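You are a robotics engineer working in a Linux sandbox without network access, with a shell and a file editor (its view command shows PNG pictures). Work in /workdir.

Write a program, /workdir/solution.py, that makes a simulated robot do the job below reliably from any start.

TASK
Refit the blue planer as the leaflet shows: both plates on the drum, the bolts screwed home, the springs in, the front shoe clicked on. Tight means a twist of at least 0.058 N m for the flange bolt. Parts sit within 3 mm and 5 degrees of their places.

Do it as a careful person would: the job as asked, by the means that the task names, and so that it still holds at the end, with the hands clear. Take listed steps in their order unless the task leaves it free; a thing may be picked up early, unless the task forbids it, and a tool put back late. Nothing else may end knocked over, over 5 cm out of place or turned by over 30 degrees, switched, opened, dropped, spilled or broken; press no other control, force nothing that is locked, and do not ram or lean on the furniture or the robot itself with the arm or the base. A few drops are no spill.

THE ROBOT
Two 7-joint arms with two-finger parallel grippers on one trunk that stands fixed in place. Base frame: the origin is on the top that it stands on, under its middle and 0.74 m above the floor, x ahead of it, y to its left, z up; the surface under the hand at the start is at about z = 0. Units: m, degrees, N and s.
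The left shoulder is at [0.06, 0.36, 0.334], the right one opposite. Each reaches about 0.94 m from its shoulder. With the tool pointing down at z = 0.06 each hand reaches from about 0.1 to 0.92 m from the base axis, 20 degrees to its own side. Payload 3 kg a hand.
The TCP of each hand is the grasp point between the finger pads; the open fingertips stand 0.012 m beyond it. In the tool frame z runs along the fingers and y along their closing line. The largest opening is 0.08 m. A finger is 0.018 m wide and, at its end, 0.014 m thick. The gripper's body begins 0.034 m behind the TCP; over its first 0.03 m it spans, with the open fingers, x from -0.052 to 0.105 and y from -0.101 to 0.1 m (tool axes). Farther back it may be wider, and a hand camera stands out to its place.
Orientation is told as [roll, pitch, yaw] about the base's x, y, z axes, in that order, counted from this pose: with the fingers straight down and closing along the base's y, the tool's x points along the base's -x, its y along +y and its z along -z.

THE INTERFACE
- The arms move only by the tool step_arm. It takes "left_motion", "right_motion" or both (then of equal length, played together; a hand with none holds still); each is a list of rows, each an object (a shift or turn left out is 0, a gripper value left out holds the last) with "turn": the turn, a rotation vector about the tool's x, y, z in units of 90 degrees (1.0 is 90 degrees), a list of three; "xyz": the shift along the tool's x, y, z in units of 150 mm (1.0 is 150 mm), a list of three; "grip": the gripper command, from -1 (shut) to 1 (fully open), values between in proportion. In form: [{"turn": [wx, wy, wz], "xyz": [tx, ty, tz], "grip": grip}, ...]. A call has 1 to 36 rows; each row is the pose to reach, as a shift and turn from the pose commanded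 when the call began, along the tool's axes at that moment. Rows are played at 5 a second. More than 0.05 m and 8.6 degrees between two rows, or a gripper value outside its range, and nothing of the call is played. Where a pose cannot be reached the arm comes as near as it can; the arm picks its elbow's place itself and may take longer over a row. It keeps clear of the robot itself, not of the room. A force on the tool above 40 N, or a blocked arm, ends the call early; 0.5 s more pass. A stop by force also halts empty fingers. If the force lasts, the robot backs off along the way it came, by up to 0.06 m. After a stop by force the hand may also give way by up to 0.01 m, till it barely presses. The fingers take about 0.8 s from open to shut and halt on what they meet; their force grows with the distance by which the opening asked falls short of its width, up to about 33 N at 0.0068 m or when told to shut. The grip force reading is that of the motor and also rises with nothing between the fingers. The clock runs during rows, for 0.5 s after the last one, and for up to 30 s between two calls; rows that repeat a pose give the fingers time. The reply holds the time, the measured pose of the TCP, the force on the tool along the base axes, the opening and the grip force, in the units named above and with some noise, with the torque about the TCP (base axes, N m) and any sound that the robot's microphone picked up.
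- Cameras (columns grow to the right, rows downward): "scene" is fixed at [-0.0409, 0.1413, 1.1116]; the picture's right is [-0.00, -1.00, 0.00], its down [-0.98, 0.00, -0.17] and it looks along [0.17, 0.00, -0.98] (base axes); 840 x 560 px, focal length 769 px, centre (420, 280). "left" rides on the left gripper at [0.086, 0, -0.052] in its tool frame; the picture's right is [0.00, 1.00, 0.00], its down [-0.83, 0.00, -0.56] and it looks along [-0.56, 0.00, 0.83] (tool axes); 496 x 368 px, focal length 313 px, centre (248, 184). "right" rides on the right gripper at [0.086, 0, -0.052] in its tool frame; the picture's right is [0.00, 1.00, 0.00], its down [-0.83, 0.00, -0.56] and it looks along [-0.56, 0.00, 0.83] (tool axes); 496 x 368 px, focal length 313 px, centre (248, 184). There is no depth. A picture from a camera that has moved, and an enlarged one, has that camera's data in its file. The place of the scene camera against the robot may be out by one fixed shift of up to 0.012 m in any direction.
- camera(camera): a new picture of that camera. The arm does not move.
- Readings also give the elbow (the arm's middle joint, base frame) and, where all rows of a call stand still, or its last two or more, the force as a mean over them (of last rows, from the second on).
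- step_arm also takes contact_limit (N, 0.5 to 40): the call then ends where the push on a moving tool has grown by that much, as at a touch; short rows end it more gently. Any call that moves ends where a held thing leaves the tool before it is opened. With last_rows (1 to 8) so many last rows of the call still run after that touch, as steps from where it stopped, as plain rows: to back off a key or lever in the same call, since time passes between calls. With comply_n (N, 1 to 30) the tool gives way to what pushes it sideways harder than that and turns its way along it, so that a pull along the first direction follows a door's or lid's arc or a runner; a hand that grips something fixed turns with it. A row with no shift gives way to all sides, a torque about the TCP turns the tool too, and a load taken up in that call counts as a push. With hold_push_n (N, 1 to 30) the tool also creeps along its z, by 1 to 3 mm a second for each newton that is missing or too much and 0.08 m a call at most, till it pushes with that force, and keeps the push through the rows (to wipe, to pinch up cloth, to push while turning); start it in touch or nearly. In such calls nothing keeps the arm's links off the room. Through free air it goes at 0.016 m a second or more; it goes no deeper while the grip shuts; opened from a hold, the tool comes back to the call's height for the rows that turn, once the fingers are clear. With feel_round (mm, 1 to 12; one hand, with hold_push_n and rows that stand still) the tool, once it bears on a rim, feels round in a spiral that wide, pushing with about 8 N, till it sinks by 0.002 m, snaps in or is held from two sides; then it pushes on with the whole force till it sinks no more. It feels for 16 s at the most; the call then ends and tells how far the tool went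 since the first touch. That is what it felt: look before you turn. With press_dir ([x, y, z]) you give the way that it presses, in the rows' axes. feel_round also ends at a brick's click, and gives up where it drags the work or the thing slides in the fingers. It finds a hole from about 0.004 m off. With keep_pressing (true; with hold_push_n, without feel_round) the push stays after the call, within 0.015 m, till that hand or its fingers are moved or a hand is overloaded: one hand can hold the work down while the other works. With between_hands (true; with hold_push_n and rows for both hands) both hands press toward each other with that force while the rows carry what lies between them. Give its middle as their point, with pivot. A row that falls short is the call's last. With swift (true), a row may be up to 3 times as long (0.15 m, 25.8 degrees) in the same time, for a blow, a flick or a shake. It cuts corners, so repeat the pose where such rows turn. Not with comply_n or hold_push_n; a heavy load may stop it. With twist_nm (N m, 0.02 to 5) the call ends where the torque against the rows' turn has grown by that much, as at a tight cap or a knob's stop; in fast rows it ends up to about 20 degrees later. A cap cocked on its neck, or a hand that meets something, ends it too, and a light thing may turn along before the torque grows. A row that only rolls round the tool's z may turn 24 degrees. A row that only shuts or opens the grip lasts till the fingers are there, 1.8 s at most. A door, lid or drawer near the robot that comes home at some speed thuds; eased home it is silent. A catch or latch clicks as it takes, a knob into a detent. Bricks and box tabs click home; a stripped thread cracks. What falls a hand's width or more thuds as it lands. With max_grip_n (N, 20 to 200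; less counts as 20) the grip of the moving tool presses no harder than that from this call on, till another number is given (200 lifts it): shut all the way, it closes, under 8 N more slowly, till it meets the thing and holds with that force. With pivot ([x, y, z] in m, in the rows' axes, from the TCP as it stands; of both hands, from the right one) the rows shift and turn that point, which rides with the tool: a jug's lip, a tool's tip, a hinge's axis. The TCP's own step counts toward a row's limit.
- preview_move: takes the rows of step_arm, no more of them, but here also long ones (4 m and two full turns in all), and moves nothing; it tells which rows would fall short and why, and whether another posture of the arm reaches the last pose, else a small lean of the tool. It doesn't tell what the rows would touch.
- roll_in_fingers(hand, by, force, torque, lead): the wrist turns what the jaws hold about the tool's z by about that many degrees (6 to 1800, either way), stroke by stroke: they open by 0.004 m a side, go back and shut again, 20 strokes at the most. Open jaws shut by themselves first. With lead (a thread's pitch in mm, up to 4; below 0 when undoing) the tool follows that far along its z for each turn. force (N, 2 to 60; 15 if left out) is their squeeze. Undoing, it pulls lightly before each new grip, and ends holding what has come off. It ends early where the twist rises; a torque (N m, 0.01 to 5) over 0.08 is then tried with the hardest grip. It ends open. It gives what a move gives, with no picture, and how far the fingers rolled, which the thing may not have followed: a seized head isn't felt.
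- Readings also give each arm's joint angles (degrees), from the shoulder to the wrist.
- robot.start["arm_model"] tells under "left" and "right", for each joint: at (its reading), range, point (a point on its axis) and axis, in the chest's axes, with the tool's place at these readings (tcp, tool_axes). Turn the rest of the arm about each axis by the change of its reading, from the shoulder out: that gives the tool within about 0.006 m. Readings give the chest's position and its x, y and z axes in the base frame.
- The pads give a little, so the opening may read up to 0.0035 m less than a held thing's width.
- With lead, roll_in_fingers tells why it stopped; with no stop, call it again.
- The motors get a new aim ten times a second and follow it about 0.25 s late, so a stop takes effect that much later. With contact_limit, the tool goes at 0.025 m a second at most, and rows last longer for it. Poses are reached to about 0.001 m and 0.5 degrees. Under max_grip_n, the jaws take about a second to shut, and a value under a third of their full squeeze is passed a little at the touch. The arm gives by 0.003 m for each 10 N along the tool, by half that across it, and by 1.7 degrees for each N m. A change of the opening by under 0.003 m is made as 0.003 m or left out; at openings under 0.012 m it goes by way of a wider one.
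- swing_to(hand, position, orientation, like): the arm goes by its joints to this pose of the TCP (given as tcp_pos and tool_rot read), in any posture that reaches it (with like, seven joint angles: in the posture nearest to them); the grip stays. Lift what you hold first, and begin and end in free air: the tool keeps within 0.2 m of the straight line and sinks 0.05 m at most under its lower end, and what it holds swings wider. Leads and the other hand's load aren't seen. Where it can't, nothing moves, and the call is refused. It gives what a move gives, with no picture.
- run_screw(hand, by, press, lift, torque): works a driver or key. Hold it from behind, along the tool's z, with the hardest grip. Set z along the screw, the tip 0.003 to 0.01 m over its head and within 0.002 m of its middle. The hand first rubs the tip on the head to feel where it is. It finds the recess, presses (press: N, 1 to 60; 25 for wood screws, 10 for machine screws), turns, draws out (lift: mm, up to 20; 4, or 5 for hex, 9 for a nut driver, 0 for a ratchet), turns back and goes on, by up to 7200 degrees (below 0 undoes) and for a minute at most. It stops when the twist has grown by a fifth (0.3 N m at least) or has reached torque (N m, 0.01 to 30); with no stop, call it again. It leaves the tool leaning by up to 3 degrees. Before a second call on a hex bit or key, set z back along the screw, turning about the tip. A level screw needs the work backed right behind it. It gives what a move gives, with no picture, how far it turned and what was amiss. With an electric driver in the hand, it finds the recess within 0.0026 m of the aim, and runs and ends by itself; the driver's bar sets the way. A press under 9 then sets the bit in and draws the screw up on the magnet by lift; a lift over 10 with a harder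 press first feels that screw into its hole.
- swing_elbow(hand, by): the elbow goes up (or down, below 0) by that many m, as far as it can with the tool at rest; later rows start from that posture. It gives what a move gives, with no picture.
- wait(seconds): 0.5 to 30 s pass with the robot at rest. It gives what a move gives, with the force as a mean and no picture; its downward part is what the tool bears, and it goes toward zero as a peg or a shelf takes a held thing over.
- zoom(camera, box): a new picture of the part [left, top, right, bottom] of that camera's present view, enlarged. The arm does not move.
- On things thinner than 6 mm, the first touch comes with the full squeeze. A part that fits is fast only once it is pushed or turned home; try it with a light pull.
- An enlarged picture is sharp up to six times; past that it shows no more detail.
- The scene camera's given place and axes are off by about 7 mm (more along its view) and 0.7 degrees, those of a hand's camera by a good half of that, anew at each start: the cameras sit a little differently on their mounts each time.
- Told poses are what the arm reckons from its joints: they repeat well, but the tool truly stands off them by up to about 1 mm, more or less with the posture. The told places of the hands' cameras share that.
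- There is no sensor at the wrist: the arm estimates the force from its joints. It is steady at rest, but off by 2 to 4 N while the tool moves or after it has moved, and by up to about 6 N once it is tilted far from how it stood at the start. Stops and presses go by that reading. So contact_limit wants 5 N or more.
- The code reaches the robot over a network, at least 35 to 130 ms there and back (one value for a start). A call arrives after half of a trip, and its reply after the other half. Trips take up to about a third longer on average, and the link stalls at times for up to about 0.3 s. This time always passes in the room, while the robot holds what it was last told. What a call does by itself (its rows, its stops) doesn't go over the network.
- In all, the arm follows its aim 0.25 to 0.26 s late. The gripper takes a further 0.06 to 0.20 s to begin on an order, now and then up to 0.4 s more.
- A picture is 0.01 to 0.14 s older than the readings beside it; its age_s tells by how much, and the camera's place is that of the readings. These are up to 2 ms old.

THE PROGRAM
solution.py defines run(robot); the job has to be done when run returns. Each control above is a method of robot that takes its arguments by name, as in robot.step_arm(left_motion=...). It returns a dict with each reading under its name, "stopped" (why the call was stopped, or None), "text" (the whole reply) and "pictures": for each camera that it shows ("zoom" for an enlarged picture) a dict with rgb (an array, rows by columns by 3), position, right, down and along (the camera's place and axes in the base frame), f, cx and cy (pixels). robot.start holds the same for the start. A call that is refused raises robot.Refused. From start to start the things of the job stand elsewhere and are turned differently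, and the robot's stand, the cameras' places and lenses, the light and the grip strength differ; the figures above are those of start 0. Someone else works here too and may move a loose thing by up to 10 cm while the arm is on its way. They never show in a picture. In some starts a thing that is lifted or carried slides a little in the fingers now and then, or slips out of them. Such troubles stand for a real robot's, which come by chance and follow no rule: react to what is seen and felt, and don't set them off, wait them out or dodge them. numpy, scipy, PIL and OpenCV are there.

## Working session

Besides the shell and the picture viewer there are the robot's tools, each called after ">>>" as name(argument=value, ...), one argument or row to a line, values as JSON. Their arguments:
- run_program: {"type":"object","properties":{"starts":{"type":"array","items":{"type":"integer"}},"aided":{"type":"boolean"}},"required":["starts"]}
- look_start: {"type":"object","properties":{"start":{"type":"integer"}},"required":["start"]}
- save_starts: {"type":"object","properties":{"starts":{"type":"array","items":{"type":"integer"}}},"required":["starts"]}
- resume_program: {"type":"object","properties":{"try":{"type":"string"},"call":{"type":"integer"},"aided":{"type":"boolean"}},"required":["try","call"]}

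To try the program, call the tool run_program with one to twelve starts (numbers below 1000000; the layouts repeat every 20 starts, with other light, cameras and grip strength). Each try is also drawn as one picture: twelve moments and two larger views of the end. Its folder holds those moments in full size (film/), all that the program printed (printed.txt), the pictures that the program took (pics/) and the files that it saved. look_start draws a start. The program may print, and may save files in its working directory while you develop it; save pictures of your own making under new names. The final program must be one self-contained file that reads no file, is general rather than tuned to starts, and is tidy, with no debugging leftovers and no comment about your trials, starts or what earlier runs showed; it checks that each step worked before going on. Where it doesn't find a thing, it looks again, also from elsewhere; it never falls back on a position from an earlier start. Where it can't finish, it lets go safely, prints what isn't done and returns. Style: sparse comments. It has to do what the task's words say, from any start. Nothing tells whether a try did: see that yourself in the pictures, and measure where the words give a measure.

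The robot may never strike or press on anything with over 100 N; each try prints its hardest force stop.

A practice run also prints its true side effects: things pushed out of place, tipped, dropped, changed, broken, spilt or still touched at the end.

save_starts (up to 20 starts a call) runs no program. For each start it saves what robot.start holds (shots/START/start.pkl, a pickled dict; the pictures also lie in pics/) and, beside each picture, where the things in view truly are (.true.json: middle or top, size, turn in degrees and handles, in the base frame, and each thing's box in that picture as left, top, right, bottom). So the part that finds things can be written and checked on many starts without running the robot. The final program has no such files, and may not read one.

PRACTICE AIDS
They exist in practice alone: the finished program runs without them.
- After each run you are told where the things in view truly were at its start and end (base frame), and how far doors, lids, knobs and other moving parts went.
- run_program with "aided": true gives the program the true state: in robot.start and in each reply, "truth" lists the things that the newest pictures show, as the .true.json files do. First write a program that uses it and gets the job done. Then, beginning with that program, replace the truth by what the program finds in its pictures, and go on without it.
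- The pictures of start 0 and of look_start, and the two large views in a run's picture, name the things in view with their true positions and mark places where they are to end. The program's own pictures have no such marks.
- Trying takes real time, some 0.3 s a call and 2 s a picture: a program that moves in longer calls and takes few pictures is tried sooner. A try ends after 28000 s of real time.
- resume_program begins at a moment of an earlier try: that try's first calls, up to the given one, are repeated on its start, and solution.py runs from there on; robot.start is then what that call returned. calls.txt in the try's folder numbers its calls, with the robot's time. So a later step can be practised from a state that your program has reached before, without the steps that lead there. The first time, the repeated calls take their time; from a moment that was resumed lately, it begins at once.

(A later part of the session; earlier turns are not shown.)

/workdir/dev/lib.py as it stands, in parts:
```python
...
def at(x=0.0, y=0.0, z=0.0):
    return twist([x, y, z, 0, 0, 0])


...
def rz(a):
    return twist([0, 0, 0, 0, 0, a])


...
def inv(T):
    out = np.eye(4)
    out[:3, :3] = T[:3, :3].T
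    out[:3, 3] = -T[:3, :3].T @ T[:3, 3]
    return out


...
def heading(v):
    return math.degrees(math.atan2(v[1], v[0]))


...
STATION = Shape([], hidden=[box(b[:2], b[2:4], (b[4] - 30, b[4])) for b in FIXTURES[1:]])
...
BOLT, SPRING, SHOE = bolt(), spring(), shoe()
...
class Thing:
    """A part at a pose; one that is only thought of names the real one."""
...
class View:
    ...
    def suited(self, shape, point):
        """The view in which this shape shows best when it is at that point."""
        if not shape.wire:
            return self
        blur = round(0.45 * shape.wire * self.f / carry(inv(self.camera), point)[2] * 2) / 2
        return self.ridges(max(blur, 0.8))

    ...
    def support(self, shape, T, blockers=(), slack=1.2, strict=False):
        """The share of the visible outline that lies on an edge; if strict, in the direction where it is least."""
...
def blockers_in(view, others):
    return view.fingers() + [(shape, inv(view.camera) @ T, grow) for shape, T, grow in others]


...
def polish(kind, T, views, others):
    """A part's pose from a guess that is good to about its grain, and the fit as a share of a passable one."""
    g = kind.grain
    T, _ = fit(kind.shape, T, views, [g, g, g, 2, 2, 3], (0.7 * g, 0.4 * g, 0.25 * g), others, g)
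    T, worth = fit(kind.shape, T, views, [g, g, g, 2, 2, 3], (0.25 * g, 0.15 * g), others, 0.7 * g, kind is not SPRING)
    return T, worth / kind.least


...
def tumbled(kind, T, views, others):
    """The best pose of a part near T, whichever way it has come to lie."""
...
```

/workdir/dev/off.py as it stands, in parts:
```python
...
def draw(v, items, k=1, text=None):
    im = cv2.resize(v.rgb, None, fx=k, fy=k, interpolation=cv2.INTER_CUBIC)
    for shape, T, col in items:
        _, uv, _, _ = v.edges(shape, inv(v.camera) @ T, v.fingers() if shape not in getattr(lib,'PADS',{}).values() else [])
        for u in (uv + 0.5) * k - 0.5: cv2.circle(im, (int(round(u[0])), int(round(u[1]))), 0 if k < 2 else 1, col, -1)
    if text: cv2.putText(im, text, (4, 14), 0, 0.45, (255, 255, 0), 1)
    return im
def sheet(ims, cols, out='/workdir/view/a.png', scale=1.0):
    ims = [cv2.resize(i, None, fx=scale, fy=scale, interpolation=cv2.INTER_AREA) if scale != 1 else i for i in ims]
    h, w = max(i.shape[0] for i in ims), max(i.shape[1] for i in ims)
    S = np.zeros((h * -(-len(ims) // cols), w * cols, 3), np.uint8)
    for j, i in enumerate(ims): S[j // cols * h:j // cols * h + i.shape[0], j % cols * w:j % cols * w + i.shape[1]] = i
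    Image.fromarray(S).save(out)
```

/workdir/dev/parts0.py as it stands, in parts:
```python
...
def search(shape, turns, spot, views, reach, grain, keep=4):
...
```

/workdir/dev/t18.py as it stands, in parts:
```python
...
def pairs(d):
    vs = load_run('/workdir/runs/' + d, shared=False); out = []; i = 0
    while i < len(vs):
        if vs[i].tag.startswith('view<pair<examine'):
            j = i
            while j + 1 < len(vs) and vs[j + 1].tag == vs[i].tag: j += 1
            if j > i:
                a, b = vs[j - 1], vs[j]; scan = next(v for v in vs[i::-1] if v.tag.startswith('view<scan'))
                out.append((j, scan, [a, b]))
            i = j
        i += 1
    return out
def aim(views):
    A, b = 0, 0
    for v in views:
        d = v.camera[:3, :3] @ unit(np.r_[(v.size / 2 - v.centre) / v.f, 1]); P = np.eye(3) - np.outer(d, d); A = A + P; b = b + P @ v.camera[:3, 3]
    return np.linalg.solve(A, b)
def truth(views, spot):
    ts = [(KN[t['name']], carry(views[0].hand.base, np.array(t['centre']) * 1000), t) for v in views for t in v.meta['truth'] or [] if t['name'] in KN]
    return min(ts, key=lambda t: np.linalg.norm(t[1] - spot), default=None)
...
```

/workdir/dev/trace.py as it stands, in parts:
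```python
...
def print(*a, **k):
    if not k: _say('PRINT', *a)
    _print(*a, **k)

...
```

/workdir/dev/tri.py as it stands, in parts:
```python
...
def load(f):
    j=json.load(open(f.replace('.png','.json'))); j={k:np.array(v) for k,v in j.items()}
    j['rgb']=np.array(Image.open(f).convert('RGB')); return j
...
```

View /workdir/view/a.png

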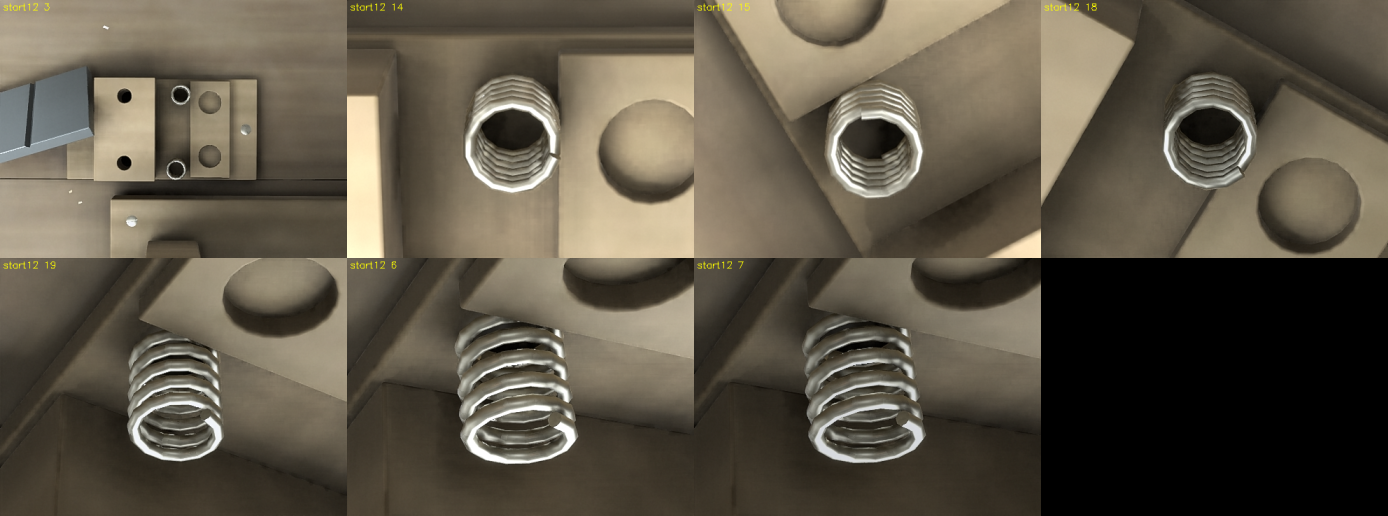

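```bash
cd /workdir/dev; python3 - <<'EOF'
import pickle, collections
m=pickle.load(open('/workdir/runs/049_start6/views.pkl','rb'))
print(collections.Counter(x['tag'] for x in m).most_common(6)); print({t['name'] for x in m for t in x['truth'] or []})
EOF
sed -i "s/startswith('view<pair<examine')/count('pair<examine')/; s/v.tag.startswith('view<scan')/'view<scan' in v.tag/" t18.py; python3 t18.py 049_start6 049_start7 049_start12
```

```text
[('_tr_look<view<scan<g', 48), ('_tr_look<view<pair<examine', 37), ('_tr_look<view<pair<inspect', 21), ('_tr_look<in_hand<g<insert', 10), ('_tr_look<view<pair<scan_planer', 10), ('_tr_look<look_again<g<pick', 8)]
{'new bar', 'setting plate', 'flange bolt', 'split bar', 'front shoe', 'latch leaflet', 'pivot nut', 'planer leaflet', 'knurled nut', 'shoe spring', 'drum clamp plate'}
049_start6 66 spot [-163.   -60.8 -138.2] true [-164.7  -61.4 -138.1] 0
   near truth [-164.   -61.6 -136. ] 3.2834411411894484 1.0435256627188048
049_start7 65 spot [-164.8  -61.4 -138.7] true [-164.1  -61.1 -138. ] 0
   near truth [-164.5  -62.  -135.7] 2.1010728058773713 1.1024371281822818
049_start12 56 spot [-156.7  -50.3 -139. ] true [-156.8  -51.1 -138.2] 0
   near truth [-156.2  -51.5 -136.3] 2.1393880428573313 1.207216522903878
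```

```bash
cd /workdir/dev; cat > t19.py <<'EOF'
from t18 import *
ims=[]
for d, j in (('049_start6', 66), ('049_start7', 65), ('049_start12', 56)):
    views = next(p[2] for p in pairs(d) if p[0] == j); t = truth(views, aim(views))
    O = [(STATION, np.eye(4), -1)]
    res = []
    for yaw in range(0, 360, 30):
        T, w = polish(SPRING, at(*t[1]) @ rz(yaw) @ at(*-SPRING.middle), views, O); res.append((w, yaw, T))
    print(d, [(round(w, 2), yaw) for w, yaw, _ in res], t[2].get('turn'))
    w, _, T = max(res, key=lambda r: r[0])
    for v in views:
        r = v.suited(SPRING.shape, t[1]); print(Thing(SPRING, T).middle, Thing(SPRING, T).tilt, 'f', v.f, [round(r.support(SPRING.shape, inv(v.camera) @ T, blockers_in(v, o)), 2) for o in (O, [])])
        ims.append(draw(v, [(SPRING.shape, T, (255, 0, 0))], 2, d)[150:600, 250:750])
sheet(ims, 3, scale=0.8)
EOF
python3 t19.py
```

```text
049_start6 [(1.01, 0), (1.01, 30), (1.03, 60), (1.09, 90), (1.05, 120), (1.1, 150), (1.08, 180), (1.02, 210), (1.02, 240), (1.05, 270), (1.01, 300), (1.05, 330)] None
[-164.01  -61.57 -136.  ] 2.343196292105197 f 1797.3 [0.36, 0.36]
[-164.01  -61.57 -136.  ] 2.343196292105197 f 1802.8 [0.43, 0.43]
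049_start7 [(1.07, 0), (1.01, 30), (1.03, 60), (1.04, 90), (1.02, 120), (0.97, 150), (1.06, 180), (1.02, 210), (1.05, 240), (1.01, 270), (1.04, 300), (0.99, 330)] None
[-164.4   -61.45 -136.65] 2.9174521886561324 f 1824.0 [0.43, 0.43]
[-164.4   -61.45 -136.65] 2.9174521886561324 f 1824.0 [0.34, 0.34]
049_start12 [(1.18, 0), (1.16, 30), (1.21, 60), (1.2, 90), (1.1, 120), (1.1, 150), (1.06, 180), (1.03, 210), (1.05, 240), (1.09, 270), (1.19, 300), (1.11, 330)] None
[-156.24  -51.42 -136.62] 2.3413474220208466 f 1845.7 [0.48, 0.48]
[-156.24  -51.42 -136.62] 2.3413474220208466 f 1845.7 [0.38, 0.38]
```

View /workdir/view/a.png

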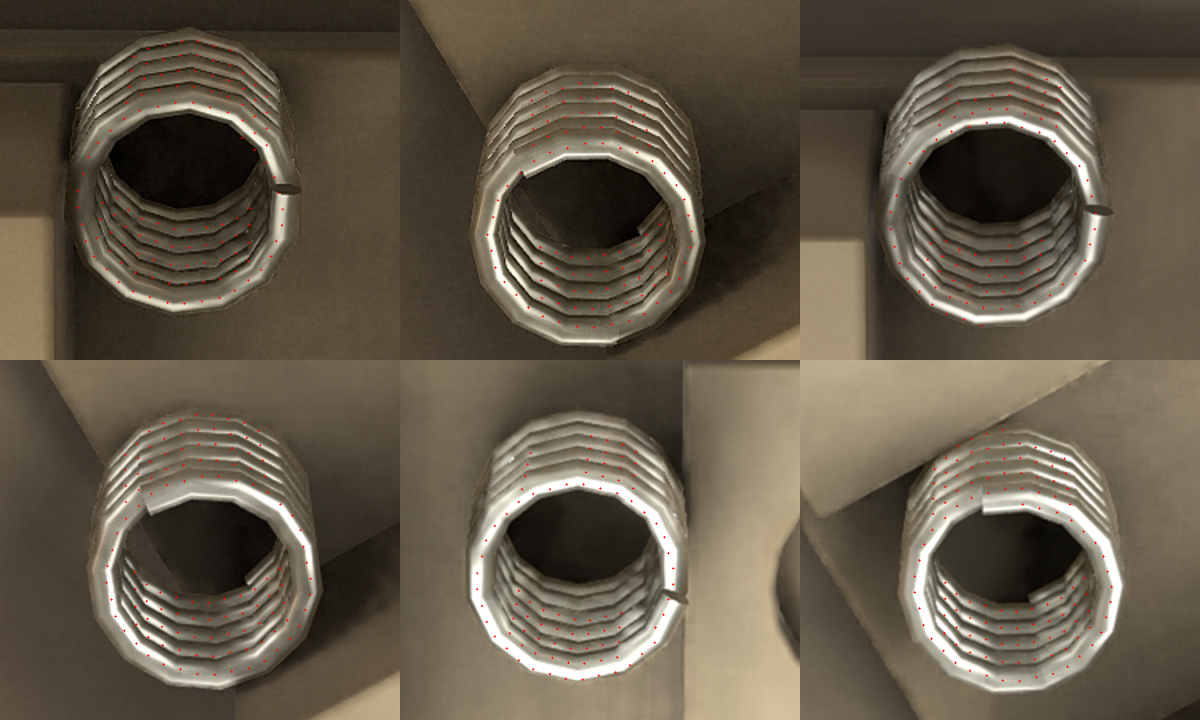

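```bash
cd /workdir; for r in runs/04[79]_start* runs/048_start*; do [ -f $r/trace.txt ] && grep -hE "examine .*-> (bolt|spring)" $r/trace.txt; done | python3 -c "
import sys,re,ast
import numpy as np
rows=[]
for l in sys.stdin:
    m=re.search(r'-> (\w+)@.* tilt (\d+) err \[([^\]]*)\] tilt (\d+) (\[[^\]]*\])',l)
    if m:
        e=np.linalg.norm([float(x) for x in m[3].split()]); rows.append((m[1],int(m[2]),int(m[4]),e<8,ast.literal_eval(m[5])))
for k in ('bolt','spring'):
  for up in (True,False):
    for ok in (True,False):
      r=[x for x in rows if x[0]==k and (x[2]<20)==up and x[3]==ok]
      if r: print(k,'upright' if up else 'lying','ok' if ok else 'WRONG',len(r),sorted({tuple(x[4]) for x in r})[::max(1,len(r)//12)], max(x[4][0] for x in r))
"
```

```text
bolt upright ok 63 [(0.4, 1.44), (0.48, 1.36), (0.5, 1.49), (0.51, 1.51), (0.53, 1.45), (0.55, 1.6), (0.56, 1.61), (0.57, 1.6), (0.59, 1.48, 1.48), (0.61, 1.43), (0.63, 1.52), (0.68, 1.33)] 0.77
bolt upright WRONG 3 [(1.05, 1.27), (1.21, 1.22), (1.21, 1.24)] 1.21
bolt lying ok 10 [(0.34, 1.33, 1.32), (0.35, 1.5, 1.5), (0.36, 0.66, 0.38), (0.38, 1.19, 0.37), (0.38, 1.38, 1.49), (0.39, 1.16, 0.41), (0.39, 1.18, 0.38), (0.39, 1.19, 0.38), (0.4, 0.82, 0.39), (0.46, 1.04, 0.48)] 0.46
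spring upright ok 38 [(0.78, 1.15, 0.74), (1.26, 1.03, 1.7), (1.49, 1.23, 2.01), (1.54, 1.07, 1.92), (1.55, 1.04, 1.94), (1.7, 0.96, 1.7), (2.05,), (2.14,), (2.19,), (2.22,), (2.27,)] 2.27
```

```bash
cd /workdir/dev; cat > t19.py <<'EOF'
from t18 import *
ims=[]; O = [(STATION, np.eye(4), -1)]
for d in ('049_start0',):
  for j, scan, views in pairs(d):
    spot = aim(views); t = truth(views, spot)
    if not t or t[0] is not BOLT or t[2]['tilt'] < 50 or np.linalg.norm(t[1] - spot) > 25: continue
    T, w = tumbled(BOLT, at(*t[1] - BOLT.middle), views, O); th = Thing(BOLT, T)
    print(j, (th.middle - t[1]).round(1), round(th.tilt), round(heading(T[:3, 2])), '%.2f' % w, [(round(v.support(BOLT.shape, inv(v.camera) @ T, blockers_in(v, O)), 2), round(v.support(BOLT.shape, inv(v.camera) @ T, blockers_in(v, O), strict=True), 2)) for v in views], flush=True)
    if len(ims) < 8 and w < 1.25: ims += [draw(v, [(BOLT.shape, T, (255, 0, 0))], 1, str(j))[40:330, 80:420] for v in views]
sheet(ims, 4, scale=1)
EOF
python3 t19.py
```

```text
44 [-0.2  0.1  0.4] 102 -140 1.19 [(0.72, 0.57), (0.65, 0.52)]
51 [-0.2  0.1  0.1] 102 -140 1.16 [(0.71, 0.53), (0.66, 0.53)]
58 [-0.5 -0.9  0.2] 102 -82 1.50 [(0.82, 0.74), (0.82, 0.8)]
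68 [-1.3  0.4  3. ] 104 -84 1.02 [(0.7, 0.59), (0.24, 0.11)]
74 [-1.6  0.5  2.4] 103 -85 1.11 [(0.75, 0.66), (0.6, 0.41)]
80 [-0.6  1.5 -0.9] 91 58 0.53 [(0.41, 0.28), (0.29, 0.11)]
220 [-0.7 -0.2 -0.8] 102 60 1.46 [(0.75, 0.72), (0.73, 0.68)]
227 [-0.5  0.3 -0.6] 67 120 1.32 [(0.73, 0.68), (0.38, 0.3)]
232 [-0.1  0.1 -1.3] 62 54 1.08 [(0.53, 0.44), (0.65, 0.65)]
```

View /workdir/view/a.png

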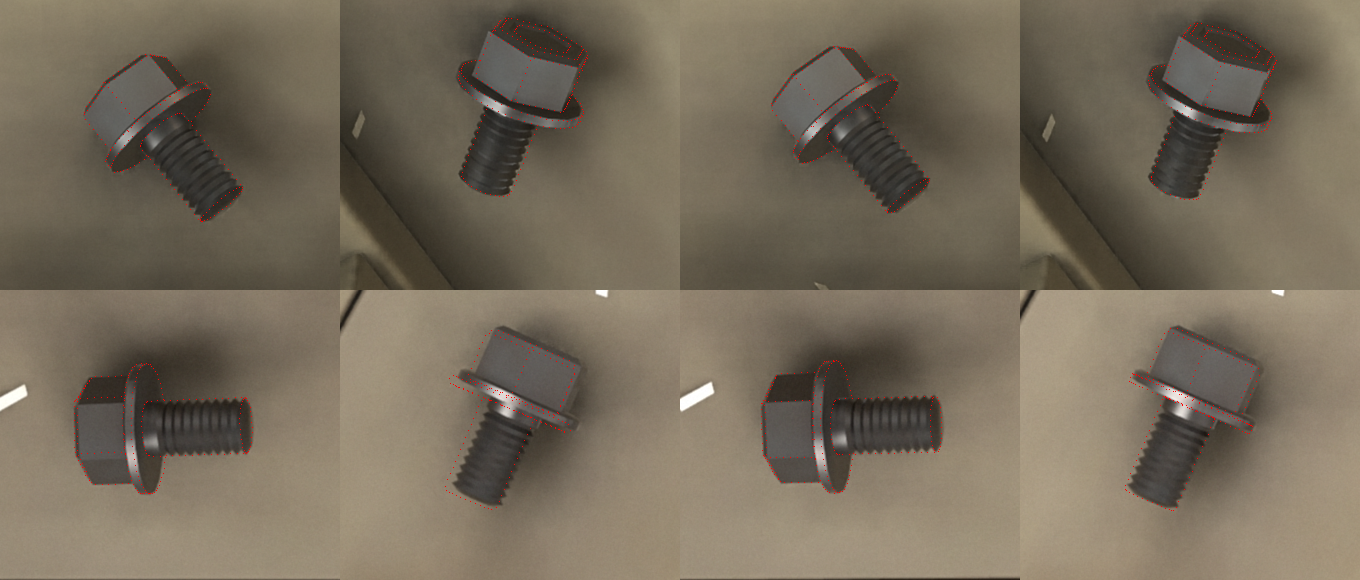

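```bash
cd /workdir && wc -l src/* && cat dev/build.sh
```

```text
  201 src/01_math.py
  125 src/02_models.py
  283 src/03_vision.py
   91 src/04_kinematics.py
  135 src/05_hand.py
   50 src/06_calib.py
  179 src/07_room.py
  167 src/08_search.py
  281 src/09_work.py
  216 src/10_shift.py
  119 src/11_fit.py
 1847 total
#!/bin/bash
# build.sh [extra files...] : concatenates src/*.py (+ extras) into solution.py ; lib.py = src only
cd /workdir; cat src/*.py > dev/lib.py; cat src/*.py "$@" > solution.py
cd /tmp && python3 -c "import runpy; runpy.run_path('/workdir/solution.py')" && echo built
```

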